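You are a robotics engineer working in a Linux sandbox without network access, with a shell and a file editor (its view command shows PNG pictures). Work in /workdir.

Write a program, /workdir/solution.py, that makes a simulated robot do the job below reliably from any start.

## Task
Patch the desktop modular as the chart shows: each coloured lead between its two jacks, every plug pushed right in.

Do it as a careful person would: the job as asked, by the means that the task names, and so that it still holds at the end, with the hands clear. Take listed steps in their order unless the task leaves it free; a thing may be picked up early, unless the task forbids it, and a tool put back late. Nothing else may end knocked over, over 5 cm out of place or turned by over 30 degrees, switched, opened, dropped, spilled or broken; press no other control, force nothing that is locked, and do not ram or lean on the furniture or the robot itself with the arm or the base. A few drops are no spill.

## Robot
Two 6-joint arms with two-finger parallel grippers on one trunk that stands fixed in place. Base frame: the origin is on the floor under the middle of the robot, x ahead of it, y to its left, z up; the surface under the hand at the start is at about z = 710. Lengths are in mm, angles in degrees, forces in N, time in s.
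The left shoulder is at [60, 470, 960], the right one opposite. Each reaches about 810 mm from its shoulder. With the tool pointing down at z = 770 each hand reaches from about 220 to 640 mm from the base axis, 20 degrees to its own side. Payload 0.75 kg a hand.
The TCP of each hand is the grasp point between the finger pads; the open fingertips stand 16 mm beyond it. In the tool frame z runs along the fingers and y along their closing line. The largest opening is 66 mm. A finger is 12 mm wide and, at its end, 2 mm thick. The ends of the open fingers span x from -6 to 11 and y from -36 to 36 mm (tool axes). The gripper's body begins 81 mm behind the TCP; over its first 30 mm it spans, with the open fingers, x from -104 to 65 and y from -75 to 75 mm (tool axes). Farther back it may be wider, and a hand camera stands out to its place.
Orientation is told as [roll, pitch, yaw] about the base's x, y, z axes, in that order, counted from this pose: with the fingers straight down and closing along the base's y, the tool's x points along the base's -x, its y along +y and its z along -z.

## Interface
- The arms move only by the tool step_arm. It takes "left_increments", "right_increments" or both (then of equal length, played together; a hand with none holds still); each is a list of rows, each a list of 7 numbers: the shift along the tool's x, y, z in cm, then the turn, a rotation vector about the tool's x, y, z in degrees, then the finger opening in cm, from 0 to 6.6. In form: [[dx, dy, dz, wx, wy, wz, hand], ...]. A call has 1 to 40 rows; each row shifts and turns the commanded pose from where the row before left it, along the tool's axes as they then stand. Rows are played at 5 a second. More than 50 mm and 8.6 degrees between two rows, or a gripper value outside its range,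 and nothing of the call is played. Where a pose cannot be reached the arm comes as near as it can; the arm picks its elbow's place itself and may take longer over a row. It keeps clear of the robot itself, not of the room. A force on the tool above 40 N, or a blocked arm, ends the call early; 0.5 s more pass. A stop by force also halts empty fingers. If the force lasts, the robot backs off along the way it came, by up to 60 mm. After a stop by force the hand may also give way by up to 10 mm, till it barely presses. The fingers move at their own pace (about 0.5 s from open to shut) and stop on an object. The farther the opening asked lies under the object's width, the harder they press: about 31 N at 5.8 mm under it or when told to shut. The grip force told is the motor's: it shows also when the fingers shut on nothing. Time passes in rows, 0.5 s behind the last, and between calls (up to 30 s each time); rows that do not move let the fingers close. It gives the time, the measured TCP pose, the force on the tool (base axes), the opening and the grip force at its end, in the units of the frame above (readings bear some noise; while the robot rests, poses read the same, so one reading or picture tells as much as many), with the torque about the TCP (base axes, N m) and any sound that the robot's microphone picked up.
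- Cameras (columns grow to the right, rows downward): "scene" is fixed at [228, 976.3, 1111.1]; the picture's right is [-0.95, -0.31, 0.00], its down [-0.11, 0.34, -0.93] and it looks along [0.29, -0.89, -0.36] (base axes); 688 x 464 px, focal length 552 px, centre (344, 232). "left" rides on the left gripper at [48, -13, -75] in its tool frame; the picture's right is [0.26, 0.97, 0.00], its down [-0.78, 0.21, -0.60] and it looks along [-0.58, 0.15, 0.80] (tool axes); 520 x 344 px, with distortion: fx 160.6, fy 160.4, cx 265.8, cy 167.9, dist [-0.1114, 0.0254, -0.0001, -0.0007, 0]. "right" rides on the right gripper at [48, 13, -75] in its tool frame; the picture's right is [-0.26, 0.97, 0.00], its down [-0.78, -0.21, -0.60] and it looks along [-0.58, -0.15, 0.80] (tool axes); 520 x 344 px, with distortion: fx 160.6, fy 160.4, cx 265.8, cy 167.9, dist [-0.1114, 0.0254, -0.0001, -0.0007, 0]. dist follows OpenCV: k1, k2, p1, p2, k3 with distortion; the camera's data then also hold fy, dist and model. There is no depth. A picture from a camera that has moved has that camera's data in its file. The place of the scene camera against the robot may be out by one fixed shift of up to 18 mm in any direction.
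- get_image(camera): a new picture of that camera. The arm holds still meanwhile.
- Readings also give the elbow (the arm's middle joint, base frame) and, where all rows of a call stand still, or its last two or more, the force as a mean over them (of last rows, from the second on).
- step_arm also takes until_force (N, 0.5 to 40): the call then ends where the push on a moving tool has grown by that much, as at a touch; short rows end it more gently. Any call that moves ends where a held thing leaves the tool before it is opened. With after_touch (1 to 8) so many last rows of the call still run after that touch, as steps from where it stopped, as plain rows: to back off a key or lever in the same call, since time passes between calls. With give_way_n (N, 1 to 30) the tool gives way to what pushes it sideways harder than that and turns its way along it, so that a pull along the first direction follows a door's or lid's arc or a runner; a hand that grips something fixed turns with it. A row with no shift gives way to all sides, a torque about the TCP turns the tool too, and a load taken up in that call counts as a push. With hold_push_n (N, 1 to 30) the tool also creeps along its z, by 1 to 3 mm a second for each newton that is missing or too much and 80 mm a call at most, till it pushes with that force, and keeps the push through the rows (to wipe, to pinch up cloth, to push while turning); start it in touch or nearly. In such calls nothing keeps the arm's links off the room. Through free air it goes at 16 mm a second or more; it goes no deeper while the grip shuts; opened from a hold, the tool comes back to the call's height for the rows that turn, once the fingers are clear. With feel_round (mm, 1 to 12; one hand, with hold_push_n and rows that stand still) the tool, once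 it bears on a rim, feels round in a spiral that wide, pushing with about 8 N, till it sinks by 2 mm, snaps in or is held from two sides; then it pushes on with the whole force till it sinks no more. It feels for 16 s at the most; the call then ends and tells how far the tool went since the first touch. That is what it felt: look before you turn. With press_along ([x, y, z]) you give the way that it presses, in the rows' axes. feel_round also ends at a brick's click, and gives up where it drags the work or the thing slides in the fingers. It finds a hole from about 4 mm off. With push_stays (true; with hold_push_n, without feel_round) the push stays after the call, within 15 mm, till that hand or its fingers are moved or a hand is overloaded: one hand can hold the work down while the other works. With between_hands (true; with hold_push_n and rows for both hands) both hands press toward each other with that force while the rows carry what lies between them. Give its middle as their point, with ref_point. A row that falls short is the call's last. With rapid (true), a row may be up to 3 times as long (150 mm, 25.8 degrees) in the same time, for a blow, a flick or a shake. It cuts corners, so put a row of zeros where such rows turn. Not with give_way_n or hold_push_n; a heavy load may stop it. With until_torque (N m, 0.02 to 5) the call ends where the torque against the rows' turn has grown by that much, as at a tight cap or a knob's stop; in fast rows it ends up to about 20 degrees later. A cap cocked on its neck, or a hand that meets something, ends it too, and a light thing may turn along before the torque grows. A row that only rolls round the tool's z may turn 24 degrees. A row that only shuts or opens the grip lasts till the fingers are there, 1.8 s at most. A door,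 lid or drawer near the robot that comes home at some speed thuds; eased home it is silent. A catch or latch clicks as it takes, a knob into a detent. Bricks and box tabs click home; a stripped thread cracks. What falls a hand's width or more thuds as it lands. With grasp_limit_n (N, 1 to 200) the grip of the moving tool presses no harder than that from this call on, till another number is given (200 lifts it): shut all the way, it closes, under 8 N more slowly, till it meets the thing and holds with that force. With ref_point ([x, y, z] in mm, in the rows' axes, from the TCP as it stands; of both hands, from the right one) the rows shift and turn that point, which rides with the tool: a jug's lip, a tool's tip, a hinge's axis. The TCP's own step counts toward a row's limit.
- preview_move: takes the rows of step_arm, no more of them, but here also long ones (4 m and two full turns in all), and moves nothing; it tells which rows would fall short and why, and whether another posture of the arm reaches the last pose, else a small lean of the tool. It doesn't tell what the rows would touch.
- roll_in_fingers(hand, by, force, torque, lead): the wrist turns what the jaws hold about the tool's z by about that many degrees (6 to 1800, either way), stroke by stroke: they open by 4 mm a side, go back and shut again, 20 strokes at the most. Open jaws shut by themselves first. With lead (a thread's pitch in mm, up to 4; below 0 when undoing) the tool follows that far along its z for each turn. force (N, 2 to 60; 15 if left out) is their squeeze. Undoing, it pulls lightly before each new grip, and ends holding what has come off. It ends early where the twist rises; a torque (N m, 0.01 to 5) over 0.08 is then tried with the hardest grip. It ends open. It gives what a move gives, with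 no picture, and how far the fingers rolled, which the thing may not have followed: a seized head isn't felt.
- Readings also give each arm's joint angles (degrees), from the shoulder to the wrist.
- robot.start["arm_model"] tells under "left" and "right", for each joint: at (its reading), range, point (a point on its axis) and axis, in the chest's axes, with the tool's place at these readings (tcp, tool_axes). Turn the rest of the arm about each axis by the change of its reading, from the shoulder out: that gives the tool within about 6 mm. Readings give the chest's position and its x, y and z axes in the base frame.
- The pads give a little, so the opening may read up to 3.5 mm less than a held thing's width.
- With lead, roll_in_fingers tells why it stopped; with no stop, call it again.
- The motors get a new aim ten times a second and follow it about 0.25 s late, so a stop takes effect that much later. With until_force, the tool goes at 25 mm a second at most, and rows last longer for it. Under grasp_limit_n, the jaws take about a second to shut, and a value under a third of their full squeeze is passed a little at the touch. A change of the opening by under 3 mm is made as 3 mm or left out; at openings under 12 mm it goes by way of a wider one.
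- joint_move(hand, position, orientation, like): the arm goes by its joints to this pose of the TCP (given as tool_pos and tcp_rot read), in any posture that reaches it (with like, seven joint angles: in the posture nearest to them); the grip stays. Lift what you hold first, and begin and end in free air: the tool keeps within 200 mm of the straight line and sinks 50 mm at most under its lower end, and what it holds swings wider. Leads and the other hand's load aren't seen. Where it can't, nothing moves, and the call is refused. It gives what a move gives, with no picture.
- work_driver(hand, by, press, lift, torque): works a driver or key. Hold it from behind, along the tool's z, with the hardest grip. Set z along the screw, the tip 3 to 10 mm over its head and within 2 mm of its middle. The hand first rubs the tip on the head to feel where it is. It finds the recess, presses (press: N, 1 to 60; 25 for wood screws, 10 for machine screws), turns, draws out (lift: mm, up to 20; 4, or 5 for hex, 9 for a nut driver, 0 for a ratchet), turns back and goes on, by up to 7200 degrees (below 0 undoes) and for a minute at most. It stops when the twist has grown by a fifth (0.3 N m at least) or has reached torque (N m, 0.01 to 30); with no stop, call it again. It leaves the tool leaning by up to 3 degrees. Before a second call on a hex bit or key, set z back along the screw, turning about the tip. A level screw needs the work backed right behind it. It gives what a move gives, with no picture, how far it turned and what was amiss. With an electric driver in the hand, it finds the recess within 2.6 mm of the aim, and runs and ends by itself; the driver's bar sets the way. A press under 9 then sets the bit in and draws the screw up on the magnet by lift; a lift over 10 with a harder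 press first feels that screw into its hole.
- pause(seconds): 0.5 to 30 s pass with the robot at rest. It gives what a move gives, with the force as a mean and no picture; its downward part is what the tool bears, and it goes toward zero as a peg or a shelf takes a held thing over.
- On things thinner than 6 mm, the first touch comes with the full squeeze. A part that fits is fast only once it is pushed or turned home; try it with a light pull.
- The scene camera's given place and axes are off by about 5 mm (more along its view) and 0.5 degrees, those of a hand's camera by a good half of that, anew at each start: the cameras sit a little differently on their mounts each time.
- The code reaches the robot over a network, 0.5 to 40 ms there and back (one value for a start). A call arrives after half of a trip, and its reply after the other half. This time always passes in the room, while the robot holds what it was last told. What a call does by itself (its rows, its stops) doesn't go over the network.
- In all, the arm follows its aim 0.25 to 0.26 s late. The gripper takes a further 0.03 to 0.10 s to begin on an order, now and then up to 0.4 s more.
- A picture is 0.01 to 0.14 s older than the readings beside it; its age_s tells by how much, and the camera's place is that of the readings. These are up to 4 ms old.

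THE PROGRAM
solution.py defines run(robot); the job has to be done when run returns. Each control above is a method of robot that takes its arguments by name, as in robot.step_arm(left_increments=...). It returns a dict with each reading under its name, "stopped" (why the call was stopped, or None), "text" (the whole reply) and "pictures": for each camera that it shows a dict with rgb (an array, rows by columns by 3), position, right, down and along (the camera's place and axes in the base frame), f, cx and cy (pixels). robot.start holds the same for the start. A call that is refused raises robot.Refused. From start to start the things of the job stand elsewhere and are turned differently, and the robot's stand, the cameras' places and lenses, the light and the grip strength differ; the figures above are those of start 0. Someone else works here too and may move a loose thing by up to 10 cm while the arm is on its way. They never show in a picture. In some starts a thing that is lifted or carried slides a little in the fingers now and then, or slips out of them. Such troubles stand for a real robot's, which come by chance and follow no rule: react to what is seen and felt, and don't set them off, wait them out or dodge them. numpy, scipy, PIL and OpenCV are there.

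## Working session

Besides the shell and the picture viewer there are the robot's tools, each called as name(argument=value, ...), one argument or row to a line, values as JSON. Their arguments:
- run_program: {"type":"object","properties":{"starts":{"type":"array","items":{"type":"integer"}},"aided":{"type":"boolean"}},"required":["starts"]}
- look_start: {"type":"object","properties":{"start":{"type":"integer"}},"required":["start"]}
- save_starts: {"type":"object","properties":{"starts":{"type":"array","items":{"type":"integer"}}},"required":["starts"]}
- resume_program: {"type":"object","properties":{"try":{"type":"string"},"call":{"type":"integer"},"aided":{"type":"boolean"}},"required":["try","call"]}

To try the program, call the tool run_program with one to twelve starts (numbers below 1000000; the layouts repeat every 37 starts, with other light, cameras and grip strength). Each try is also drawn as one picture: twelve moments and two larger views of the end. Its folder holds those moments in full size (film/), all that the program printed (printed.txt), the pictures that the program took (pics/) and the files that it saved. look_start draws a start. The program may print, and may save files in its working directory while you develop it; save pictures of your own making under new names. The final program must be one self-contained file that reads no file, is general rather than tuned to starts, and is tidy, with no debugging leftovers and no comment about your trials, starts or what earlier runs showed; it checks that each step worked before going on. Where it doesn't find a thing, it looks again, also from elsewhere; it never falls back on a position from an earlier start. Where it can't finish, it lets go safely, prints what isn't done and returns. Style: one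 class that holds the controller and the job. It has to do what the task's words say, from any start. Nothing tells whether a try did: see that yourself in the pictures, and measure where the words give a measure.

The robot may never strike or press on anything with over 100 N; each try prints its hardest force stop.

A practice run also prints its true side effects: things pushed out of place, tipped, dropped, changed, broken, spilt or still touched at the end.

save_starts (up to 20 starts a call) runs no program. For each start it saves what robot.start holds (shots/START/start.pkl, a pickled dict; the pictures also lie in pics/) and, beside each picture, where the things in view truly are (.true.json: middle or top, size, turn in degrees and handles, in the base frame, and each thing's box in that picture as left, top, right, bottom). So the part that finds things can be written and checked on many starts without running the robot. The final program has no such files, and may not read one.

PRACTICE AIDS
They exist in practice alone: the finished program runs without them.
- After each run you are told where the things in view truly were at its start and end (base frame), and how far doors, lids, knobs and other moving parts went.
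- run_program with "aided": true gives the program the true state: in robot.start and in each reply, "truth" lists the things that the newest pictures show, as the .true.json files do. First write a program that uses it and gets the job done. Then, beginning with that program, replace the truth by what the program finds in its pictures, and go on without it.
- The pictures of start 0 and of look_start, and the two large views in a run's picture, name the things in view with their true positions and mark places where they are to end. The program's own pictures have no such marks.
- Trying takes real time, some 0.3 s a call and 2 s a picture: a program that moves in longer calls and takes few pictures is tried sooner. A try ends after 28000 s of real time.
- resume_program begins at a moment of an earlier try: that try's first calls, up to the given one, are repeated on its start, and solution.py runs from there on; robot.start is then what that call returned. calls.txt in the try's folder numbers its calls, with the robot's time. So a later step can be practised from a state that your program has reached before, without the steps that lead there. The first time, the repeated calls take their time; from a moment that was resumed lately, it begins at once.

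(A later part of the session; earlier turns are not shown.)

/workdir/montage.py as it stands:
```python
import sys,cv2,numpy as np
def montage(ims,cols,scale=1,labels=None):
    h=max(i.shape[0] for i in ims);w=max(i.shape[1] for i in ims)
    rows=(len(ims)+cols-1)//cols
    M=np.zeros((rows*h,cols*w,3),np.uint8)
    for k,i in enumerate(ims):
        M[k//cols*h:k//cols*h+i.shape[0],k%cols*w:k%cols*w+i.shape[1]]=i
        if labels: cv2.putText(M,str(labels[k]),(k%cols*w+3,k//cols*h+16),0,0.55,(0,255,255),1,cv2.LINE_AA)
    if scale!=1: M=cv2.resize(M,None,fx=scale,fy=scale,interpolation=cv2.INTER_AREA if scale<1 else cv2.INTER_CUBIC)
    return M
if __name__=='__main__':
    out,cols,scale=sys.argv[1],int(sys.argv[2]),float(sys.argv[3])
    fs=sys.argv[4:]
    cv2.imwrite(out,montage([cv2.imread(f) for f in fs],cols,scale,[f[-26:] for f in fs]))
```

run_program(
  starts=[112,115,117,119,120,122,123,125,126,130,133,145],
  aided=true,
)

```text
start 112: the program ran to its end; ended at 1672 s after 1192 calls; force stops 0; side effects: none; picture: runs/034_start112/film.png
truly, at the start (base frame, mm): blue patch lead middle [417.0, 490.0, 713.0]; blue patch plug middle [565.0, 481.0, 717.0], turned -101.0 degrees; blue patch plug middle [558.0, 442.0, 717.0], turned -101.0 degrees; orange patch lead middle [509.0, 309.0, 714.0]; orange patch plug middle [656.0, 364.0, 717.0], turned -73.0 degrees; orange patch plug middle [646.0, 323.0, 717.0], turned -69.0 degrees; yellow patch lead middle [478.0, 252.0, 715.0]; yellow patch plug middle [618.0, 273.0, 717.0], turned -95.0 degrees; yellow patch plug middle [631.0, 235.0, 717.0], turned -91.0 degrees; purple patch lead middle [458.0, -234.0, 713.0]; purple patch plug middle [606.0, -234.0, 717.0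], turned -98.0 degrees; purple patch plug middle [601.0, -274.0, 717.0], turned -98.0 degrees; green patch lead middle [468.0, -346.0, 713.0]; green patch plug middle [614.0, -319.0, 717.0], turned -88.0 degrees; green patch plug middle [615.0, -359.0, 717.0], turned -88.0 degrees; red patch lead middle [512.0, -498.0, 713.0]
truly, at the end (base frame, mm): blue patch lead middle [488.0, 36.0, 873.0]; blue patch plug middle [417.0, 39.0, 754.0], turned 53.0 degrees; blue patch plug middle [459.0, -23.0, 755.0], turned -145.0 degrees; orange patch lead middle [522.0, -61.0, 785.0]; orange patch plug middle [416.0, -23.0, 754.0], turned 125.0 degrees; orange patch plug middle [501.0, -147.0, 756.0], turned 29.0 degrees; yellow patch lead middle [465.0, 129.0, 773.0]; yellow patch plug middle [459.0, 163.0, 755.0], turned 58.0 degrees; yellow patch plug middle [501.0, 101.0, 754.0], turned -63.0 degrees; purple patch lead middle [500.0, -78.0, 783.0]; purple patch plug middle [416.0, -85.0, 754.0], turned 147.0 degrees; purple patch plug middle [459.0, -147.0, 754.0], turned 92.0 degrees; green patch lead middle [473.0, 76.0, 800.0]; green patch plug middle [501.0, -85.0, 754.0], turned 120.0 degrees; green patch plug middle [416.0, 163.0, 754.0], turned 107.0 degrees; red patch lead middle [462.0, -3.0, 793.0]
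truly, parts that move: amplifier gain knob turns from 0 (shut) to 270 (open) degrees: 135 at the start, 135 to 135 on the way, 135 at the end; filter colour knob turns from 0 (shut) to 270 (open) degrees: 135 at the start, 135 to 135 on the way, 135 at the end
All leads are patched.
seated 12 moves 30 setbacks 11.5 real 3422
TRUE OK 9 of 12

start 115: the program ran to its end; ended at 1909 s after 1379 calls; force stops 1, the hardest at 40 N; side effects: none; picture: runs/034_start115/film.png
truly, at the start (base frame, mm): blue patch lead middle [497.0, 290.0, 713.0]; blue patch plug middle [626.0, 338.0, 717.0], turned -60.0 degrees; blue patch plug middle [646.0, 303.0, 717.0], turned -60.0 degrees; orange patch lead middle [409.0, 243.0, 713.0]; orange patch plug middle [557.0, 251.0, 717.0], turned -95.0 degrees; orange patch plug middle [554.0, 211.0, 717.0], turned -95.0 degrees; yellow patch lead middle [450.0, 137.0, 713.0]; yellow patch plug middle [595.0, 169.0, 717.0], turned -85.0 degrees; yellow patch plug middle [599.0, 129.0, 717.0], turned -85.0 degrees; purple patch lead middle [438.0, -360.0, 713.0]; purple patch plug middle [585.0, -337.0, 717.0], turned -89.0 degrees; purple patch plug middle [585.0, -376.0, 717.0], turned -88.0 degrees; green patch lead middle [571.0, -394.0, 713.0]; green patch plug middle [717.0, -398.0, 717.0], turned -126.0 degrees; green patch plug middle [693.0, -430.0, 717.0], turned -126.0 degrees; red patch lead middle [476.0, -618.0, 713.0]
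truly, at the end (base frame, mm): blue patch lead middle [407.0, -75.0, 766.0]; blue patch plug middle [390.0, -72.0, 754.0], turned 51.0 degrees; blue patch plug middle [434.0, -132.0, 754.0], turned -68.0 degrees; orange patch lead middle [500.0, -156.0, 787.0]; orange patch plug middle [393.0, -134.0, 755.0], turned 114.0 degrees; orange patch plug middle [480.0, -255.0, 754.0], turned -174.0 degrees; yellow patch lead middle [462.0, -31.0, 775.0]; yellow patch plug middle [429.0, 53.0, 754.0], turned 97.0 degrees; yellow patch plug middle [473.0, -7.0, 755.0], turned -58.0 degrees; purple patch lead middle [476.0, -189.0, 784.0]; purple patch plug middle [394.0, -196.0, 754.0], turned -142.0 degrees; purple patch plug middle [438.0, -257.0, 754.0], turned 76.0 degrees; green patch lead middle [442.0, -65.0, 785.0]; green patch plug middle [478.0, -193.0, 754.0], turned -148.0 degrees; green patch plug middle [387.0, 52.0, 754.0], turned -100.0 degrees; red patch lead middle [373.0, -96.0, 782.0]
All leads are patched.
seated 12 moves 37 setbacks 27.5 real 4043
TRUE OK 10 of 12

start 117: the program ran to its end; ended at 2174 s after 1545 calls; force stops 0; side effects: none; picture: runs/034_start117/film.png
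truly, at the start (base frame, mm): blue patch lead middle [466.0, 393.0, 713.0]; blue patch plug middle [597.0, 438.0, 717.0], turned -62.0 degrees; blue patch plug middle [615.0, 402.0, 717.0], turned -62.0 degrees; orange patch lead middle [361.0, 351.0, 713.0]; orange patch plug middle [509.0, 358.0, 717.0], turned -95.0 degrees; orange patch plug middle [505.0, 318.0, 717.0], turned -95.0 degrees; yellow patch lead middle [369.0, 262.0, 713.0]; yellow patch plug middle [516.0, 278.0, 717.0], turned -92.0 degrees; yellow patch plug middle [515.0, 238.0, 717.0], turned -92.0 degrees; purple patch lead middle [398.0, -266.0, 713.0]; purple patch plug middle [545.0, -244.0, 717.0], turned -90.0 degrees; purple patch plug middle [545.0, -285.0, 717.0], turned -90.0 degrees; green patch lead middle [283.0, -317.0, 713.0]; green patch plug middle [432.0, -318.0, 717.0], turned -98.0 degrees; green patch plug middle [426.0, -357.0, 717.0], turned -98.0 degrees; red patch lead middle [495.0, -369.0, 713.0]
truly, at the end (base frame, mm): blue patch lead middle [458.0, 54.0, 812.0]; blue patch plug middle [378.0, 41.0, 755.0], turned 150.0 degrees; blue patch plug middle [411.0, -26.0, 754.0], turned 151.0 degrees; orange patch lead middle [438.0, -83.0, 791.0]; orange patch plug middle [436.0, -155.0, 754.0], turned 145.0 degrees; orange patch plug middle [369.0, -21.0, 754.0], turned 64.0 degrees; yellow patch lead middle [447.0, 74.0, 774.0]; yellow patch plug middle [435.0, 158.0, 754.0], turned 84.0 degrees; yellow patch plug middle [469.0, 91.0, 755.0], turned -78.0 degrees; purple patch lead middle [424.0, -83.0, 782.0]; purple patch plug middle [395.0, -149.0, 754.0], turned -124.0 degrees; purple patch plug middle [361.0, -82.0, 755.0], turned -25.0 degrees; green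 patch lead middle [388.0, 51.0, 780.0]; green patch plug middle [444.0, -93.0, 754.0], turned -148.0 degrees; green patch plug middle [394.0, 164.0, 754.0], turned 56.0 degrees; red patch lead middle [447.0, 41.0, 798.0]
All leads are patched.
seated 12 moves 37 setbacks 20.5 real 4307
TRUE OK 10 of 12

start 119: the program ran to its end; ended at 2126 s after 1432 calls; force stops 1, the hardest at 40 N; side effects: none; picture: runs/034_start119/film.png
truly, at the start (base frame, mm): blue patch lead middle [556.0, 262.0, 714.0]; blue patch plug middle [701.0, 262.0, 717.0], turned -90.0 degrees; blue patch plug middle [701.0, 222.0, 717.0], turned -90.0 degrees; orange patch lead middle [450.0, 249.0, 713.0]; orange patch plug middle [597.0, 263.0, 717.0], turned -93.0 degrees; orange patch plug middle [596.0, 223.0, 717.0], turned -92.0 degrees; yellow patch lead middle [333.0, 175.0, 713.0]; yellow patch plug middle [481.0, 184.0, 717.0], turned -95.0 degrees; yellow patch plug middle [478.0, 144.0, 717.0], turned -95.0 degrees; purple patch lead middle [420.0, -365.0, 715.0]; purple patch plug middle [568.0, -343.0, 717.0], turned -88.0 degrees; purple patch plug middle [565.0, -382.0, 717.0], turned -87.0 degrees; green patch lead middle [316.0, -396.0, 714.0]; green patch plug middle [462.0, -416.0, 718.0], turned -107.0 degrees; green patch plug middle [452.0, -458.0, 717.0], turned -107.0 degrees; red patch lead middle [574.0, -440.0, 713.0]
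truly, at the end (base frame, mm): blue patch lead middle [381.0, -69.0, 771.0]; blue patch plug middle [378.0, -78.0, 754.0], turned -149.0 degrees; blue patch plug middle [423.0, -138.0, 754.0], turned 70.0 degrees; orange patch lead middle [452.0, -253.0, 806.0]; orange patch plug middle [471.0, -259.0, 754.0], turned 9.0 degrees; orange patch plug middle [381.0, -140.0, 754.0], turned -65.0 degrees; yellow patch lead middle [401.0, -21.0, 770.0]; yellow patch plug middle [459.0, -12.0, 754.0], turned 111.0 degrees; yellow patch plug middle [414.0, 48.0, 754.0], turned 91.0 degrees; purple patch lead middle [459.0, -183.0, 780.0]; purple patch plug middle [384.0, -202.0, 754.0], turned -132.0 degrees; purple patch plug middle [429.0, -261.0, 754.0], turned 68.0 degrees; green patch lead middle [427.0, -68.0, 777.0]; green patch plug middle [468.0, -197.0, 754.0], turned -173.0 degrees; green patch plug middle [372.0, 46.0, 754.0], turned -110.0 degrees; red patch lead middle [408.0, -94.0, 779.0]
All leads are patched.
seated 12 moves 38 setbacks 27.0 real 4422
TRUE OK 10 of 12

start 120: the program ran to its end; ended at 2186 s after 1531 calls; force stops 2, the hardest at 40 N; side effects: none; picture: runs/034_start120/film.png
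truly, at the start (base frame, mm): blue patch lead middle [569.0, 481.0, 713.0]; blue patch plug middle [706.0, 425.0, 717.0], turned -120.0 degrees; blue patch plug middle [686.0, 390.0, 717.0], turned -120.0 degrees; orange patch lead middle [404.0, 334.0, 715.0]; orange patch plug middle [548.0, 367.0, 717.0], turned -84.0 degrees; orange patch plug middle [552.0, 337.0, 717.0], turned -85.0 degrees; yellow patch lead middle [376.0, 302.0, 714.0]; yellow patch plug middle [520.0, 277.0, 717.0], turned -109.0 degrees; yellow patch plug middle [514.0, 247.0, 717.0], turned -103.0 degrees; purple patch lead middle [527.0, -225.0, 713.0]; purple patch plug middle [677.0, -216.0, 717.0], turned -109.0 degrees; purple patch plug middle [664.0, -254.0, 717.0], turned -109.0 degrees; green patch lead middle [385.0, -324.0, 713.0]; green patch plug middle [532.0, -303.0, 717.0], turned -90.0 degrees; green patch plug middle [532.0, -343.0, 717.0], turned -90.0 degrees; red patch lead middle [573.0, -392.0, 713.0]
truly, at the end (base frame, mm): blue patch lead middle [436.0, 41.0, 782.0]; blue patch plug middle [367.0, 31.0, 755.0], turned 98.0 degrees; blue patch plug middle [406.0, -33.0, 755.0], turned 4.0 degrees; orange patch lead middle [454.0, -103.0, 798.0]; orange patch plug middle [442.0, -159.0, 754.0], turned -149.0 degrees; orange patch plug middle [364.0, -31.0, 754.0], turned 70.0 degrees; yellow patch lead middle [416.0, 61.0, 780.0]; yellow patch plug middle [454.0, 89.0, 755.0], turned 145.0 degrees; yellow patch plug middle [415.0, 153.0, 754.0], turned 68.0 degrees; purple patch lead middle [419.0, -81.0, 786.0]; purple patch plug middle [361.0, -93.0, 754.0], turned -62.0 degrees; purple patch plug middle [400.0, -157.0, 755.0], turned 109.0 degrees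; green patch lead middle [367.0, 32.0, 775.0]; green patch plug middle [445.0, -97.0, 754.0], turned -120.0 degrees; green patch plug middle [373.0, 155.0, 755.0], turned 156.0 degrees; red patch lead middle [393.0, -4.0, 779.0]
All leads are patched.
seated 12 moves 38 setbacks 25.5 real 4031
TRUE OK 10 of 12

start 122: the program ran to its end; ended at 2223 s after 1556 calls; force stops 1, the hardest at 40 N; side effects: none; picture: runs/034_start122/film.png
truly, at the start (base frame, mm): blue patch lead middle [355.0, 434.0, 715.0]; blue patch plug middle [499.0, 396.0, 717.0], turned -113.0 degrees; blue patch plug middle [482.0, 358.0, 717.0], turned -114.0 degrees; orange patch lead middle [442.0, 366.0, 713.0]; orange patch plug middle [582.0, 319.0, 717.0], turned -116.0 degrees; orange patch plug middle [565.0, 283.0, 717.0], turned -116.0 degrees; yellow patch lead middle [368.0, 199.0, 713.0]; yellow patch plug middle [515.0, 217.0, 717.0], turned -91.0 degrees; yellow patch plug middle [515.0, 176.0, 717.0], turned -91.0 degrees; purple patch lead middle [402.0, -308.0, 713.0]; purple patch plug middle [549.0, -284.0, 717.0], turned -88.0 degrees; purple patch plug middle [550.0, -324.0, 717.0], turned -88.0 degrees; green patch lead middle [300.0, -414.0, 714.0]; green patch plug middle [439.0, -363.0, 717.0], turned -77.0 degrees; green patch plug middle [442.0, -386.0, 717.0], turned -67.0 degrees; red patch lead middle [408.0, -438.0, 714.0]
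truly, at the end (base frame, mm): blue patch lead middle [305.0, -48.0, 768.0]; blue patch plug middle [324.0, -27.0, 755.0], turned 83.0 degrees; blue patch plug middle [369.0, -87.0, 754.0], turned -159.0 degrees; orange patch lead middle [418.0, -141.0, 776.0]; orange patch plug middle [417.0, -208.0, 754.0], turned -9.0 degrees; orange patch plug middle [327.0, -89.0, 754.0], turned -99.0 degrees; yellow patch lead middle [372.0, 68.0, 771.0]; yellow patch plug middle [359.0, 99.0, 754.0], turned 100.0 degrees; yellow patch plug middle [405.0, 39.0, 755.0], turned -37.0 degrees; purple patch lead middle [372.0, -154.0, 778.0]; purple patch plug middle [376.0, -210.0, 754.0], turned -121.0 degrees; purple patch plug middle [330.0, -151.0, 755.0], turned -9.0 degrees; green patch lead middle [374.0, -50.0, 787.0]; green patch plug middle [414.0, -146.0, 754.0], turned -111.0 degrees; green patch plug middle [317.0, 97.0, 754.0], turned 67.0 degrees; red patch lead middle [368.0, -12.0, 783.0]
truly, parts that move: wobbler rate knob turns from 0 (shut) to 270 (open) degrees: 135 at the start, 135 to 135 on the way, 135 at the end; amplifier gain knob turns from 0 (shut) to 270 (open) degrees: 135 at the start, 135 to 135 on the way, 135 at the end; sequencer tempo knob turns from 0 (shut) to 270 (open) degrees: 135 at the start, 135 to 135 on the way, 135 at the end; oscillator tune knob turns from 0 (shut) to 270 (open) degrees: 135 at the start, 135 to 135 on the way, 135 at the end; fan speed dial turns from 0 (shut) to 150 (open) degrees: 0 at the start, 0 to 0 on the way, 0 at the end; envelope decay knob turns from 0 (shut) to 270 (open) degrees: 135 at the start, 135 to 135.1 on the way, 135.1 at the end; filter colour knob turns from 0 (shut) to 270 (open) degrees: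 135 at the start, 135 to 135 on the way, 135 at the end
All leads are patched.
seated 12 moves 41 setbacks 30.0 real 4669
TRUE OK 10 of 12

start 123: the program ran to its end; ended at 2401 s after 1696 calls; force stops 28, the hardest at 40 N; side effects: none; picture: runs/034_start123/film.png
truly, at the start (base frame, mm): blue patch lead middle [388.0, 500.0, 713.0]; blue patch plug middle [528.0, 547.0, 717.0], turned -79.0 degrees; blue patch plug middle [536.0, 508.0, 717.0], turned -79.0 degrees; orange patch lead middle [549.0, 404.0, 713.0]; orange patch plug middle [689.0, 446.0, 717.0], turned -76.0 degrees; orange patch plug middle [699.0, 407.0, 717.0], turned -76.0 degrees; yellow patch lead middle [408.0, 350.0, 713.0]; yellow patch plug middle [555.0, 366.0, 717.0], turned -92.0 degrees; yellow patch plug middle [554.0, 326.0, 717.0], turned -92.0 degrees; purple patch lead middle [393.0, -163.0, 713.0]; purple patch plug middle [540.0, -145.0, 717.0], turned -91.0 degrees; purple patch plug middle [539.0, -185.0, 717.0], turned -91.0 degrees; green patch lead middle [433.0, -236.0, 713.0]; green patch plug middle [580.0, -215.0, 717.0], turned -90.0 degrees; green patch plug middle [580.0, -255.0, 717.0], turned -90.0 degrees; red patch lead middle [448.0, -370.0, 713.0]
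truly, at the end (base frame, mm): blue patch lead middle [465.0, 160.0, 777.0]; blue patch plug middle [438.0, 64.0, 754.0], turned 51.0 degrees; blue patch plug middle [399.0, 128.0, 754.0], turned 105.0 degrees; orange patch lead middle [478.0, 32.0, 781.0]; orange patch plug middle [396.0, 66.0, 754.0], turned 115.0 degrees; orange patch plug middle [475.0, -61.0, 754.0], turned 163.0 degrees; yellow patch lead middle [456.0, 217.0, 773.0]; yellow patch plug middle [446.0, 250.0, 755.0], turned 95.0 degrees; yellow patch plug middle [485.0, 186.0, 754.0], turned -56.0 degrees; purple patch lead middle [472.0, 14.0, 776.0]; purple patch plug middle [394.0, 4.0, 755.0], turned -162.0 degrees; purple patch plug middle [434.0, -60.0, 754.0], turned 89.0 degrees; green patch lead middle [468.0, 137.0, 772.0]; green patch plug middle [403.0, 252.0, 755.0], turned 81.0 degrees; green patch plug middle [478.0, 1.0, 754.0], turned 140.0 degrees; red patch lead middle [414.0, 98.0, 795.0]
truly, parts that move: amplifier gain knob turns from 0 (shut) to 270 (open) degrees: 135 at the start, 135 to 135 on the way, 135 at the end; envelope decay knob turns from 0 (shut) to 270 (open) degrees: 135 at the start, 135 to 135 on the way, 135 at the end; oscillator tune knob turns from 0 (shut) to 270 (open) degrees: 135 at the start, 135 to 135 on the way, 135 at the end; sequencer tempo knob turns from 0 (shut) to 270 (open) degrees: 135 at the start, 135 to 135 on the way, 135 at the end
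All leads are patched.
seated 12 moves 42 setbacks 31.0 real 5254
TRUE OK 10 of 12

start 125: the program ran to its end; ended at 2005 s after 1363 calls; force stops 0; side effects: ms blue lead a on the floor; ms blue lead b on the floor; picture: runs/034_start125/film.png
truly, at the start (base frame, mm): blue patch lead middle [535.0, 479.0, 713.0]; blue patch plug middle [684.0, 475.0, 717.0], turned -99.0 degrees; blue patch plug middle [677.0, 436.0, 717.0], turned -99.0 degrees; orange patch lead middle [346.0, 406.0, 713.0]; orange patch plug middle [494.0, 412.0, 717.0], turned -95.0 degrees; orange patch plug middle [491.0, 372.0, 717.0], turned -95.0 degrees; yellow patch lead middle [497.0, 293.0, 713.0]; yellow patch plug middle [637.0, 336.0, 717.0], turned -77.0 degrees; yellow patch plug middle [646.0, 297.0, 717.0], turned -77.0 degrees; purple patch lead middle [414.0, -210.0, 713.0]; purple patch plug middle [558.0, -176.0, 717.0], turned -84.0 degrees; purple patch plug middle [562.0, -215.0, 717.0], turned -84.0 degrees; green patch lead middle [520.0, -273.0, 713.0]; green patch plug middle [665.0, -246.0, 717.0], turned -88.0 degrees; green patch plug middle [667.0, -286.0, 717.0], turned -88.0 degrees; red patch lead middle [379.0, -309.0, 713.0]
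truly, at the end (base frame, mm): orange patch lead middle [452.0, 12.0, 785.0]; orange patch plug middle [477.0, -99.0, 754.0], turned -156.0 degrees; orange patch plug middle [393.0, 25.0, 754.0], turned -76.0 degrees; yellow patch lead middle [405.0, 155.0, 772.0]; yellow patch plug middle [437.0, 211.0, 754.0], turned 99.0 degrees; yellow patch plug middle [478.0, 149.0, 754.0], turned -64.0 degrees; purple patch lead middle [474.0, -24.0, 789.0]; purple patch plug middle [393.0, -37.0, 754.0], turned -125.0 degrees; purple patch plug middle [435.0, -99.0, 754.0], turned 87.0 degrees; green patch lead middle [392.0, 72.0, 784.0]; green patch plug middle [477.0, -37.0, 754.0], turned -48.0 degrees; green patch plug middle [395.0, 211.0, 754.0], turned 106.0 degrees; red patch lead middle [438.0, 73.0, 781.0]; red patch plug middle [478.0, 25.0, 754.0], turned 47.0 degrees; red patch plug middle [395.0, 150.0, 754.0], turned 104.0 degrees; sequencer tempo knob middle [523.0, 211.0, 749.0], turned to 135.0 degrees (shut 0.0, open 270.0)
truly, parts that move: sequencer tempo knob turns from 0 (shut) to 270 (open) degrees: 135 at the start, 135 to 135 on the way, 135 at the end
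Not patched: blue
seated 10 moves 35 setbacks 19.0 real 3480
TRUE OK 8 of 12

start 126: the program ran to its end; ended at 2775 s after 1924 calls; force stops 6, the hardest at 68 N; side effects: none; picture: runs/034_start126/film.png
truly, at the start (base frame, mm): blue patch lead middle [390.0, 376.0, 713.0]; blue patch plug middle [523.0, 441.0, 717.0], turned -72.0 degrees; blue patch plug middle [536.0, 402.0, 717.0], turned -72.0 degrees; orange patch lead middle [504.0, 398.0, 719.0]; orange patch plug middle [645.0, 358.0, 717.0], turned -112.0 degrees; orange patch plug middle [630.0, 321.0, 717.0], turned -112.0 degrees; yellow patch lead middle [433.0, 255.0, 713.0]; yellow patch plug middle [580.0, 275.0, 717.0], turned -90.0 degrees; yellow patch plug middle [580.0, 235.0, 717.0], turned -90.0 degrees; purple patch lead middle [506.0, -277.0, 713.0]; purple patch plug middle [640.0, -230.0, 717.0], turned -67.0 degrees; purple patch plug middle [656.0, -267.0, 717.0], turned -67.0 degrees; green patch lead middle [339.0, -386.0, 713.0]; green patch plug middle [467.0, -310.0, 717.0], turned -67.0 degrees; green patch plug middle [482.0, -347.0, 717.0], turned -67.0 degrees; red patch lead middle [363.0, -462.0, 713.0]
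truly, at the end (base frame, mm): blue patch lead middle [481.0, 145.0, 776.0]; blue patch plug middle [377.0, 221.0, 719.0], turned -101.0 degrees; blue patch plug middle [390.0, -26.0, 757.0], turned -90.0 degrees; orange patch lead middle [436.0, -70.0, 784.0]; orange patch plug middle [363.0, -28.0, 754.0], turned -56.0 degrees; orange patch plug middle [442.0, -156.0, 754.0], turned 38.0 degrees; yellow patch lead middle [501.0, 124.0, 794.0]; yellow patch plug middle [454.0, 92.0, 754.0], turned 171.0 degrees; yellow patch plug middle [415.0, 156.0, 754.0], turned -70.0 degrees; purple patch lead middle [389.0, -163.0, 787.0]; purple patch plug middle [400.0, -154.0, 754.0], turned -158.0 degrees; purple patch plug middle [360.0, -90.0, 754.0], turned -101.0 degrees; green patch lead middle [412.0, 35.0, 783.0]; green patch plug middle [373.0, 158.0, 754.0], turned 105.0 degrees; green patch plug middle [444.0, -94.0, 754.0], turned 4.0 degrees; red patch lead middle [428.0, -25.0, 799.0]
Not patched: blue
seated 10 moves 50 setbacks 51.5 real 5591
TRUE OK 8 of 12

start 130: the program ran to its end; ended at 2464 s after 1738 calls; force stops 1, the hardest at 40 N; side effects: none; picture: runs/034_start130/film.png
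truly, at the start (base frame, mm): blue patch lead middle [446.0, 506.0, 713.0]; blue patch plug middle [590.0, 472.0, 717.0], turned -111.0 degrees; blue patch plug middle [576.0, 435.0, 717.0], turned -111.0 degrees; orange patch lead middle [457.0, 332.0, 716.0]; orange patch plug middle [592.0, 394.0, 717.0], turned -72.0 degrees; orange patch plug middle [605.0, 345.0, 717.0], turned -76.0 degrees; yellow patch lead middle [506.0, 331.0, 714.0]; yellow patch plug middle [647.0, 265.0, 717.0], turned -124.0 degrees; yellow patch plug middle [608.0, 234.0, 717.0], turned -116.0 degrees; purple patch lead middle [435.0, -232.0, 713.0]; purple patch plug middle [584.0, -224.0, 717.0], turned -98.0 degrees; purple patch plug middle [578.0, -264.0, 717.0], turned -98.0 degrees; green patch lead middle [410.0, -353.0, 713.0]; green patch plug middle [554.0, -318.0, 717.0], turned -84.0 degrees; green patch plug middle [558.0, -358.0, 717.0], turned -84.0 degrees; red patch lead middle [408.0, -435.0, 713.0]
truly, at the end (base frame, mm): blue patch lead middle [424.0, 37.0, 780.0]; blue patch plug middle [361.0, 39.0, 754.0], turned 28.0 degrees; blue patch plug middle [403.0, -22.0, 754.0], turned -3.0 degrees; orange patch lead middle [380.0, -128.0, 795.0]; orange patch plug middle [362.0, -22.0, 756.0], turned -114.0 degrees; orange patch plug middle [447.0, -146.0, 754.0], turned -62.0 degrees; yellow patch lead middle [484.0, 146.0, 768.0]; yellow patch plug middle [402.0, 164.0, 754.0], turned 102.0 degrees; yellow patch plug middle [444.0, 102.0, 754.0], turned 88.0 degrees; purple patch lead middle [417.0, -56.0, 776.0]; purple patch plug middle [362.0, -84.0, 754.0], turned 166.0 degrees; purple patch plug middle [405.0, -146.0, 754.0], turned 88.0 degrees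; green patch lead middle [391.0, 19.0, 788.0]; green patch plug middle [360.0, 163.0, 754.0], turned 72.0 degrees; green patch plug middle [446.0, -84.0, 754.0], turned 179.0 degrees; red patch lead middle [436.0, 51.0, 779.0]
All leads are patched.
seated 12 moves 43 setbacks 35.5 real 5455
TRUE OK 9 of 12

start 133: the program ran to its end; ended at 1872 s after 1358 calls; force stops 5, the hardest at 40 N; side effects: none; picture: runs/034_start133/film.png
truly, at the start (base frame, mm): blue patch lead middle [607.0, 261.0, 718.0]; blue patch plug middle [724.0, 347.0, 717.0], turned -59.0 degrees; blue patch plug middle [744.0, 313.0, 717.0], turned -59.0 degrees; orange patch lead middle [447.0, 378.0, 713.0]; orange patch plug middle [595.0, 367.0, 717.0], turned -102.0 degrees; orange patch plug middle [586.0, 328.0, 717.0], turned -102.0 degrees; yellow patch lead middle [480.0, 248.0, 713.0]; yellow patch plug middle [625.0, 279.0, 717.0], turned -86.0 degrees; yellow patch plug middle [628.0, 239.0, 717.0], turned -86.0 degrees; purple patch lead middle [499.0, -279.0, 713.0]; purple patch plug middle [642.0, -241.0, 717.0], turned -83.0 degrees; purple patch plug middle [647.0, -281.0, 717.0], turned -83.0 degrees; green patch lead middle [478.0, -362.0, 713.0]; green patch plug middle [620.0, -320.0, 717.0], turned -82.0 degrees; green patch plug middle [626.0, -360.0, 717.0], turned -82.0 degrees; red patch lead middle [488.0, -546.0, 713.0]
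truly, at the end (base frame, mm): blue patch lead middle [517.0, 26.0, 777.0]; blue patch plug middle [439.0, 40.0, 755.0], turned 81.0 degrees; blue patch plug middle [476.0, -24.0, 755.0], turned 64.0 degrees; orange patch lead middle [524.0, -48.0, 801.0]; orange patch plug middle [434.0, -21.0, 754.0], turned 152.0 degrees; orange patch plug middle [510.0, -151.0, 754.0], turned 174.0 degrees; yellow patch lead middle [502.0, 128.0, 773.0]; yellow patch plug middle [489.0, 161.0, 754.0], turned 97.0 degrees; yellow patch plug middle [527.0, 97.0, 754.0], turned -21.0 degrees; purple patch lead middle [400.0, -95.0, 766.0]; purple patch plug middle [468.0, -148.0, 754.0], turned 86.0 degrees; purple patch plug middle [430.0, -83.0, 754.0], turned 67.0 degrees; green patch lead middle [453.0, 56.0, 765.0]; green patch plug middle [514.0, -89.0, 755.0], turned -46.0 degrees; green patch plug middle [447.0, 164.0, 755.0], turned 144.0 degrees; red patch lead middle [434.0, 17.0, 770.0]
All leads are patched.
seated 12 moves 33 setbacks 16.0 real 3762
TRUE OK 10 of 12

start 145: the program ran to its end; ended at 1917 s after 1353 calls; force stops 7, the hardest at 40 N; side effects: none; picture: runs/034_start145/film.png
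truly, at the start (base frame, mm): blue patch lead middle [483.0, 453.0, 713.0]; blue patch plug middle [631.0, 456.0, 717.0], turned -96.0 degrees; blue patch plug middle [627.0, 417.0, 717.0], turned -96.0 degrees; orange patch lead middle [412.0, 350.0, 713.0]; orange patch plug middle [559.0, 363.0, 717.0], turned -93.0 degrees; orange patch plug middle [557.0, 323.0, 717.0], turned -93.0 degrees; yellow patch lead middle [404.0, 260.0, 713.0]; yellow patch plug middle [549.0, 289.0, 717.0], turned -86.0 degrees; yellow patch plug middle [552.0, 249.0, 717.0], turned -86.0 degrees; purple patch lead middle [551.0, -174.0, 739.0]; purple patch plug middle [687.0, -218.0, 717.0], turned -119.0 degrees; purple patch plug middle [668.0, -252.0, 717.0], turned -119.0 degrees; green patch lead middle [391.0, -284.0, 713.0]; green patch plug middle [537.0, -311.0, 717.0], turned -108.0 degrees; green patch plug middle [524.0, -349.0, 717.0], turned -108.0 degrees; red patch lead middle [537.0, -410.0, 713.0]
truly, at the end (base frame, mm): blue patch lead middle [375.0, -54.0, 761.0]; blue patch plug middle [393.0, 16.0, 754.0], turned 145.0 degrees; blue patch plug middle [439.0, -44.0, 755.0], turned -115.0 degrees; orange patch lead middle [483.0, -55.0, 797.0]; orange patch plug middle [397.0, -46.0, 754.0], turned 121.0 degrees; orange patch plug middle [488.0, -165.0, 755.0], turned -156.0 degrees; yellow patch lead middle [440.0, 111.0, 771.0]; yellow patch plug middle [428.0, 142.0, 754.0], turned 80.0 degrees; yellow patch plug middle [474.0, 83.0, 754.0], turned -13.0 degrees; purple patch lead middle [456.0, -80.0, 773.0]; purple patch plug middle [446.0, -167.0, 754.0], turned 100.0 degrees; purple patch plug middle [400.0, -108.0, 755.0], turned 23.0 degrees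; green patch lead middle [479.0, 43.0, 815.0]; green patch plug middle [386.0, 140.0, 758.0], turned -166.0 degrees; green patch plug middle [484.0, -103.0, 754.0], turned -175.0 degrees; red patch lead middle [377.0, 16.0, 777.0]
truly, parts that move: envelope decay knob turns from 0 (shut) to 270 (open) degrees: 135 at the start, 135 to 135 on the way, 135 at the end; filter colour knob turns from 0 (shut) to 270 (open) degrees: 135 at the start, 135 to 135 on the way, 135 at the end; amplifier gain knob turns from 0 (shut) to 270 (open) degrees: 135 at the start, 135 to 135 on the way, 135 at the end; sequencer tempo knob turns from 0 (shut) to 270 (open) degrees: 135 at the start, 135 to 135 on the way, 135 at the end; oscillator tune knob turns from 0 (shut) to 270 (open) degrees: 135 at the start, 135 to 135 on the way, 135 at the end; wobbler rate knob turns from 0 (shut) to 270 (open) degrees: 135 at the start, 135 to 135 on the way, 135 at the end
All leads are patched.
seated 12 moves 34 setbacks 20.0 real 4076
TRUE OK 9 of 12
```

```bash
cd /workdir
grep -h "BAD\|TRUE" runs/034_start{112,130,145}/log.txt; python3 lg.py 034_start145; echo; python3 lg.py 034_start112
```

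```text
BAD orange (5, 0) [501.0, -147.0, 756.0] 0
TRUE OK 9 believed 12
BAD orange (3, 2) [362.0, -22.0, 756.0] 1
TRUE OK 9 believed 12
BAD green (0, 2) [386.0, 140.0, 758.0] 1
TRUE OK 9 believed 12
P[463,12,742,-4] 
53 pur: R25 [685,-212 y-28 r19] m-1.1>51HOIST C26,-1 C26,-1 hoist[450,-334] T-2 s9:2 s13:3 W1.3/22.0 =51 
92 pur: R33 [443,-288 y-64] m0.9>42 C40,0 C42,0 inspect_hold T-4 s9:1 s13:1 M16@0.2/13 unseen s19:1 W1.9/22.0 =42 
134 pur: R36 51 m1.5>51 M15@0.7/13 push32:9SNAP 
151 pur: R36 42 m1.6>42 M17@0.9/17 push29:7SNAP 
169 yel: L45 [546,292 y4] m1.4>01HOIST C45,1 C48,1 hoist[504,344] T-2 s9:3 s15:3 W1.9/22.0 =01 
217 yel: L40 [483,295 y37] m1.3>10 C42,0 T-1,-0,-3 s9:2 s14:4 M17@0.9/16 seen push30:18SNAP =10 
271 yel: L36 01 m1.6>01 M17@0.9/16 push32:8SNAP 
288 gre: R45 [523,-346 y-18] m1.4>50HOIST C46,-1 C47,-1 hoist[509,-339] T-2 s9:2 s17:6 W1.2/14.8 =50 
334 gre: R33 [478,-309 y-51] m0.9>21 C33,-0 T-3 s4:1 T-1,-3 s8:4 s13:6 W0.6/22.0 =21 
381 gre: R54 50 m1.2>40 M19@0.8/17 pull-2:-3 forget (5, 0) -> None T-3 s10:2 s12:1 W1.1/18.9 =40 
410 gre: L36 21 m1.6>02 M15@0.9/15 pull-3~-9 forget (2, 1) -> None T-2 s8:2 s18~10 M5@0.0/12 unseen s19~7 W0.7/22.0 =02 
447 gre: R54 40 m1.3>40 M13@0.9/12 push32~15SNAP 
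477 gre: L36 02 m1.6>02 M17@0.9/18 push29~24SNAP 
500 ora: L45 [552,326 y-3] m1.3>00HOIST C46,0 C46,0 hoist[504,344] T-4 s9:1 s12:1 W1.1/20.7 =00 
543 ora: L36 00 m1.4>00HOIST M13@0.8/13 pull1:-2 forget (0, 0) -> None C37,-1 hoist[504,344] T-2 s2:1 T-2,-2,-2,-2,-2,-2,-3 enterFAIL C34,-2 inspect_hold T-3 s11:3 s14:6 W1.0/13.7 =00 
623 ora: L36 00 m0.9>00HOIST M14@0.8/12 pull-3~-11 forget (0, 0) -> None C36,-2 hoist[504,344] T-0,-4 s7:1 s14:2 W1.2/20.1 =00 
669 ora: L25 [511,334 y69 r-10] m0.4>32 C31,-5 C31,-4 inspect_hold T-5 s8:1 s15:2 W1.8/22.0 =32 
709 ora: L36 00 m0.8>22 M18@0.8/16 pull1:-4 forget (0, 0) -> None C36,-3 inspect_hold T-3 s9:2 s17:7 W1.0/22.0 =22 
744 ora: R36 22 m1.5>50 M19@0.9/17 pull-4:-8 forget (2, 2) -> None T-3 s10:1 s12:1 M19@0.3/11 unseen s20:4 W1.8/22.0 =50 
784 ora: R36 32 m1.6>32 OOR M11@0.8/11 push31:5SNAP 
807 ora: R36 50 m1.2>50 M19@0.8/18 push30:8SNAP 
824 red: R33 [683,-383 y16] m0.9>52HOIST C34,2 C34,1 hoist[509,-339] T-3 s10:2 s12:1 W1.4/22.0 =52 
869 red: R45 [472,-299 y-23] m1.4>30 C46,0 T-3 s11:2 s13:1 W1.3/22.0 =30 
907 red: R36 52 m1.6>12 M13@0.9 pull2:-3 forget (5, 2) -> None strain14 strain18 guideFAIL(-12,8,2) hoverFAIL enterFAIL C37,-1 inspect_hold T-5 s8:1 s12:2 M18@0.5 unseen s24~12 W0.3/22.0 =12 
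951 red: L36 30 m1.0>30 FORCE SNAG[393,82,845] FORCE SNAG[404,78,849] FORCE SNAG[404,78,851] strain25 SNAG[401,79,851] FORCE SNAG[402,79,850] strain30 SNAG[400,79,849] travelFAIL FORCE SNAG[397,83,860] FORCE SNAG[392,86,860] FORCE SNAG[385,87,861] refind[434,-10,743,3]T M14@0.8 width13.3 push30~13SNAP 
1014 red: L36 12 m1.6>12 strain12 strain14 M22@0.8 strain12 strain19 guideFAIL(10,7,2) gripFAIL 
1030 red: L36 12 m1.6>12 M22@0.9 guideFAIL(12,6,1) gripFAIL 
1042 red: L54 12 m1.5>12 guideFAIL(-4,5,-4) gripFAIL 
1048 red: R36 12 m1.2>12 OOR M22@0.9 push29:6SNAP 
1068 blu: L45 [627,459 y-6] m1.1>00HOIST C47,1 C46,1 hoist[496,334] T-3 s10:2 s15:3 W1.4/22.0 =00 
1116 blu: L45 [601,244 y-9] m1.1>31 C61,-2 C45,-2 inspect_hold T-3 s9:4 s16~7 W0.3/22.0 =31 
1158 blu: L36 00 m0.8>22 M15@0.8/16 pull-3:-1 forget (0, 0) -> None T1,-3 s8:1 s13:3 M21@0.7/17 seen push30:6SNAP =22 
1195 blu: R54 31 m0.8>31 M20@0.4/17 push29:23 W0.1/22.0 
1228 blu: R54 31 m0.2>31 M28@0.6/28 T1 SWEEP+-0[ 6.8 -3.3 20.6] width14.0 push29~7SNAP M31@0.8/30 M29@0.4/30 M31@0.9 M31@0.8/29 M23@0.8/30 M31@0.9/29 M28@0.5 M25@0.8/25 M26@0.6/29 M30@0.9/30 M27@0.7/30 M28@0.6/30 M27@0.7/30 M30@0.9/30 M28@0.5 M23@0.5/25 M30@0.7/29 M34@0.8/30 M27@0.5/30 M32@0.7 M26@0.8/25 M28@0.6/30 M26@0.2/25 M31@0.8/30 M28@0.7/25 M34@0.0/25 M25@0.8/25 push33~21 inspect 
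BAD green (0, 2) [386.0, 140.0, 758.0] 1 
TRUE OK 9 believed 12

P[463,8,744,0] 
56 yel: L45 [620,272 y-5] m1.1>01HOIST C46,-0 C46,0 hoist[502,347] T-1,-3 s10:2 s13:2 W1.3/22.0 =01 
93 yel: L33 [500,305 y35] m1.2>10 C33,1 T-1,-1,-1,-4 s10:4 s17~9 M16@0.7/16 seen push33:23SNAP =10 
151 yel: L36 01 m1.6>01 M17@0.9/16 push30:10SNAP 
169 pur: R45 [603,-275 y-8] m1.3>51HOIST C46,0 C44,1 hoist[500,-333] T-2 s9:2 s12:1 W1.6/22.0 =51 
212 pur: R40 [463,-299 y-41] m1.3>42 C40,0 T-2 s8:2 s16:7 M17@0.0/12 unseen s19~9 W0.7/22.0 =42 
255 pur: R36 51 m1.5>51 M13@0.7/12 push31:11SNAP 
273 pur: R36 42 m1.6>42 M20@0.9/20 push31:14SNAP 
291 ora: L45 [672,357 y18] m1.4>02HOIST C47,2 C44,-1 hoist[502,347] T-4 s9:4 s15:7 W1.5/22.0 =02 
340 ora: L33 [471,317 y46] m1.2>32 C34,-0 T-1,-1,-4 s10:2 s13~9 W0.4/22.0 =32 
391 ora: L36 02 m1.6>22 M18@0.9/18 pull-2~-8 forget (0, 2) -> None T-2 s9:1 s18~10 W2.1/22.0 =22 
428 ora: R36 22 m1.5>50 M18@0.9/17 pull-12~-13 forget (2, 2) -> None C27,-0 inspect_hold T-0,0,-0,0,-5 s9:1 s15~7 M16@0.2/14 unseen s19~11 W0.9/21.6 =50 
489 ora: R36 32 m1.6>32 M15@0.8/14 push31:13SNAP 
508 ora: R36 50 m1.2>50 M21@1.0/19 push31~18SNAP 
527 gre: R45 [615,-321 y3] m1.1>40HOIST C46,0 C46,1 hoist[500,-333] T-3 s10:5 s14:4 W0.7/22.0 =40 
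575 gre: R25 [463,-320 y-58] m0.8>02 C29,-0 T-1,-5 s8:1 s13:9 M7@0.0/13 unseen s15:12 W-0.4/27.8 =02 
628 gre: R54 40 m1.1>40 M13@0.5/13 width14.0 push31~18SNAP 
654 gre: L36 02 m1.6>02 M16@0.9/16 push30:16SNAP 
679 red: OOR R45 [653,-448 y28] m1.3>52HOIST C46,2 C47,2 hoist[500,-333] T-3 s10:2 s13:1 W1.9/22.0 =52 
732 red: R45 [490,-301 y-27] m1.4>30 take_looseFAIL 
740 red: R40 [509,-309 y-34] m1.2>30 width0.0 take_looseFAIL 
753 red: R45 [583,-313 y-16] m1.1>30 C48,1 T-2 s3:4 T-4 s10:3 s13:4 W0.6/22.0 =30 
796 red: R36 52 m1.6>12 M14@0.9 pull3:-2 forget (5, 2) -> None T-0,1,-3 s10:2 s14:6 M15@0.4 unseen s23~10 W0.4/22.0 =12 
847 red: L36 30 m1.0>30 M15@0.6 width13.7 push32:12SNAP 
874 red: L36 12 m1.6>12 M25@0.9 push30~8SNAP 
890 blu: L45 [568,480 y-11] m1.3>00HOIST C46,1 C45,2 hoist[502,347] T-2 s10:2 s15:3 W1.5/14.0 =00 
936 blu: L36 00 m1.4>00HOIST M15@0.8/16 pull3:-10 forget (0, 0) -> None C35,0 hoist[502,347] T1,1,1,1,1,-5 s8:1 s18~8 W1.2/18.3 =00 
1002 blu: L33 [501,335 y46] m0.9>31 C32,0 T-2,-1,-7 s9:1 s13:3 W1.0/22.0 =31 
1050 blu: L36 00 m1.2>22 strain35 SNAG[459,11,868] M17@0.6/18 pull3:-3 forget (0, 0) -> None T-3 s10:2 s12:1 M16@0.5/15 unseen s20:9 W1.2/22.0 =22 
1089 blu: R54 31 m0.8>31 OOR M12@0.3/15 width13.0 push28:17SNAP 
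1115 blu: R36 22 m1.5>22 OOR M24@0.9/25 push30~9SNAP M30@0.8/29 M23@0.3/30 M30@0.9 M33@0.7/29 M23@0.7/30 M30@1.0/30 M34@0.6 M31@0.9/30 M28@0.5/28 M31@0.9/30 M31@0.8/30 M32@1.0/30 M29@0.6/30 M30@0.9/30 M26@0.8/28 M27@0.6/28 M30@0.8/28 inspect 
BAD orange (5, 0) [501.0, -147.0, 756.0] 0 
TRUE OK 9 believed 12
```

```bash
cd /workdir && python3 lg.py 034_start125
```

```text
P[423,50,747,-1] 
53 pur: R45 [556,-215 y7] m1.3>51HOIST C47,0 C48,-0 hoist[470,-284] T-3 s8:4 s13~7 W1.1/22.0 =51 
91 pur: R33 [458,-277 y-51] m0.9>42 C34,1 T-4 s9:1 s15:7 M16@0.5/15 unseen s18:9 W0.6/22.0 =42 
134 pur: R36 51 m1.5>51 M15@0.7/15 push31:15SNAP 
154 pur: R36 42 m1.6>42 M18@0.9/19 push31~17SNAP 
173 yel: L45 [630,335 y14] m1.3>01HOIST C44,-1 C43,-0 hoist[569,396] T-4 s8:1 s17:9 W0.7/22.0 =01 
220 yel: L45 [537,398 y24] m1.4>10 C44,-1 T-5 s9:1 s13:2 M18@0.9/17 seen push30:7SNAP =10 
259 yel: L36 01 m1.6>01 M17@0.8/17 push31:12SNAP 
279 gre: R45 [659,-246 y3] m1.2>52HOIST width9.9 take_looseFAIL 
297 gre: R40 [662,-285 y4] m1.0>52HOIST C43,1 C42,1 hoist[470,-284] T0,-4 s9:1 s14:4 W1.7/22.0 =52 
343 gre: R40 [476,-249 y-21] m1.3>40 C41,11(p0.8 m0.6 e0.8) C41,11 inspect_hold LAY[452,-284,716] 
375 gre: R33 [450,-297 y-31] m1.2>40 C34,0 T-0,-1,-3 s7:3 s13:6 W1.5/22.0 =40 
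420 gre: L36 52 m1.4>02 M16@0.8/15 pull-20~-16 forget (5, 2) -> None C34,-1 inspect_hold T-3 s8:1 s15:7 M17@0.0/16 unseen s19~9 W0.8/21.8 =02 
469 gre: R54 40 m1.2>40 M13@0.5/16 width13.3 push27~14SNAP 
490 gre: L36 02 m1.6>02 M18@0.8/19 push30:15SNAP 
511 ora: L45 [486,412 y-3 r10] m1.0>00HOIST C44,2 C44,3 hoist[509,396] T-2 s9:5 s16:5 W0.9/12.0 =00 
556 ora: L36 00 m1.4>00HOIST M17@0.8/16 pull3:-5 forget (0, 0) -> None C35,-1 hoist[509,396] T-4 s10:2 s19~7 W1.1/16.7 =00 
600 ora: L25 [563,332 y40] m0.3>32 C27,-1 T-4 s7:1 s12~8 W0.5/22.0 =32 
647 ora: L36 00 m1.2>52 M19@0.8/19 pull2:-4 forget (0, 0) -> None C33,-1 inspect_hold T-0,-0,-6 s8:1 s12:2 W0.9/22.0 =52 
696 ora: R36 52 m1.6>50 M14@0.9/14 pull4:-5 forget (5, 2) -> None T-4 s8:1 s16:5 M15@0.1/13 unseen s21~8 W0.6/19.2 =50 
735 ora: L36 32 m1.6>32 M14@0.9/13 push31:4SNAP 
757 ora: R36 50 m1.2>50 M21@0.9/20 push32:9SNAP 
778 blu: L45 [679,475 y-8] m1.0>00HOIST C46,-0 C40,-0 hoist[509,396] T-2 s9:2 s10~11 W1.2/12.3 =00 
828 blu: heard thud, thud L36 00 m1.2>00HOIST M12@0.0 width0.0 gripFAIL take_standingFAIL 
851 blu: L54 00 m1.0>00HOIST M13@0.0 width0.0 forget (0, 0) -> None gripFAIL take_standingFAIL 
868 blu: NO MOVE 
911 red: R45 [513,-362 y-28] m1.4>52HOIST C47,0 C47,0 hoist[510,-284] T-4 s8:1 s14:4 W0.9/17.5 =52 
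952 red: R33 [449,-280 y-53] m0.9>12 C37,1 T-5 s9:1 s14:4 W0.9/23.9 =12 
990 red: L36 52 m1.2>30 M16@0.8 pull-10~-11 forget (5, 2) -> None C31,2 inspect_hold refind[429,56,744,0]T strain12 T-0,-0,-1,-0,-0,-0,-1,-0 enterFAIL C35,3(p0.7 m0.5 e0.8) inspect_hold T-2 s10:2 s13:3 M7@0.0 unseen s20:7 W0.7/22.0 =30 
1101 red: L36 12 m1.6>12 M13@0.8 strain15 strain15 strain15 guideFAIL(7,6,0) gripFAIL 
1114 red: L36 12 m1.6>12 M16@0.7 push32:11SNAP 
1134 red: L54 30 m1.0>30 M21@0.8 push33:17SNAP 
1157 blu: strain15 NO MOVE 
1201 blu: NO MOVE 
1245 blu: NO MOVE 
1289 blu: NO MOVE 
BAD blue (0, 0) [588.0, 817.0, 7.0] 90 
BAD blue (0, 0) [493.0, 824.0, 7.0] 90 
TRUE OK 8 believed 10
```

```bash
cd /workdir && cat t_po.py; cat dl.py; cat t_st.py; cat t_w.py
```

```text
import sys
from dl import *
for a in sys.argv[1:]:
    run,c,j,lo,hi=a.split(':'); b,V=load('032_start'+run); J=(int(j[0]),int(j[1])); print('==',a, b.jack_place(J).round())
    for v in V:
        if int(lo)<=v.n<=int(hi):
            T=[(np.round(b.to_panel(np.array(t['centre']))).astype(int).tolist(),t.get('tilt')) for t in tplugs(v) if t['name'].startswith(c)]
            print(v.n,v.tag[:9],v.hand[0],b.to_panel(v.tool[0]).round().astype(int).tolist(),'hd',round(heading(v.tool[1][:,2])),T)
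import pickle,cv2,numpy as np,glob,sys
from job import *
from montage import montage
np.set_printoptions(suppress=True,linewidth=200,precision=2)
def load(run,final=True):
    run=f'runs/{run}' if not run.startswith('runs') else run
    L=pickle.load(open(run+'/log.pkl','rb')); b=Patcher.__new__(Patcher); b.panel=L['panel']; b.errors=L['errors']; b.chart=L['chart']; b.plugged={}; b.calls=L['calls']; b.log=L; b.white=L.get('white',{}); b.standing={}; b.seated=set()
    V=[]
    F=sorted([f for f in glob.glob(run+'/pics/*.png') if 'scene' not in f and not f.split('/')[-1].startswith('000')],key=lambda f:int(f.split('/')[-1].split('_')[0])); F=F[len(F)-len(L['views']):]
    for d,f in zip(L['views'],F):
        v=SimpleNamespace(**d); v.file=f; V.append(v); assert v.hand in f
        if final: b.place_camera(v,b.errors[v.hand])
    return b,V
def px(v):
    im=cv2.imread(v.file); v.rgb=im[...,::-1].astype(np.float32); v.free=Patcher.free_of_fingers(v,v.open); return v
def show(v,gamma=0.8):
    im=(255*(px(v).rgb[...,::-1]/255)**gamma).astype(np.uint8).copy()
    cs,_=cv2.findContours((v.free<0.5).astype(np.uint8),cv2.RETR_LIST,cv2.CHAIN_APPROX_NONE); cv2.drawContours(im,cs,-1,(255,0,255),1); return im
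def tplugs(v): return [t for t in (v.truth or []) if t['name'].endswith('plug')]
def scatter(x,y,c=None,w=270,h=190,yl=None,title=''):
    im=np.full((h,w,3),255,np.uint8); x=np.array(x,float); y=np.array(y,float); yl=yl or (y.min()-1e-6,y.max()+1e-6)
    X=lambda a:int(8+(a-x.min())/(np.ptp(x)+1e-9)*(w-16)); Y=lambda a:int(h-8-(a-yl[0])/(yl[1]-yl[0])*(h-16))
    cv2.line(im,(0,Y(0)),(w,Y(0)),(200,200,200)); cv2.line(im,(X(0),0),(X(0),h),(200,200,200)); cv2.rectangle(im,(0,0),(w-1,h-1),(0,0,0))
    for i in range(len(x)): cv2.circle(im,(X(x[i]),Y(y[i])),2,(0,0,220) if c is not None and c[i]>0 else (220,0,0),-1)
    cv2.putText(im,f'{title} x {x.min():.2f}..{x.max():.2f} y {yl[0]:.1f}..{yl[1]:.1f}',(3,12),0,0.38,(0,0,0),1,cv2.LINE_AA); return im
import sys
from dl import *
ims=[];lab=[]
for a in sys.argv[1:]:
    run,n,j=a.split(':'); run=run if 'start' in run else LAST.split('_')[0]+'_start'+run
    if run!=globals().get('LAST'): b,V=load(run); LAST=run
    v=min((v for v in V if v.n>=int(n) and v.tag in('grip_standing','spy','end','inspect','push_again')),key=lambda v:v.n); px(v)
    P=b.jack_place((int(j[0]),int(j[1])))+[0,0,18]
    z=unit(P-v.position); x=unit(np.cross(z,UP)); y=np.cross(z,x); s=np.linspace(-62,62,300)
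    g=P+s[None,:,None]*x+s[:,None,None]*y
    im=pick_up(v.rgb,project(v,g))[...,::-1]; ims.append((255*(np.clip(im,0,255)/255)**0.65).astype(np.uint8).copy()); lab.append(f'{run[9:]}:{v.n} {j} {v.tag[:4]}')
cv2.imwrite('v.png',montage(ims,4,1,lab))
import sys
from dl import *
ims=[];lab=[]
for a in sys.argv[1:]:
    run,n=a.split(':'); run=run if 'start' in run else LAST.split('_')[0]+'_start'+run
    if run!=globals().get('LAST'): b,V=load(run); LAST=run
    v=min(V,key=lambda v:abs(v.n-int(n))); px(v)
    im=(255*(v.rgb[...,::-1]/255)**0.7).astype(np.uint8)[::-1,::-1].copy() if v.tool[1][2,0]<-0.2 else (255*(v.rgb[...,::-1]/255)**0.7).astype(np.uint8).copy()
    ims.append(im[:, 60:460]); lab.append(f'{run[9:]}:{v.n} {v.tag[:8]}')
cv2.imwrite('v.png',montage(ims,3,1,lab))
```

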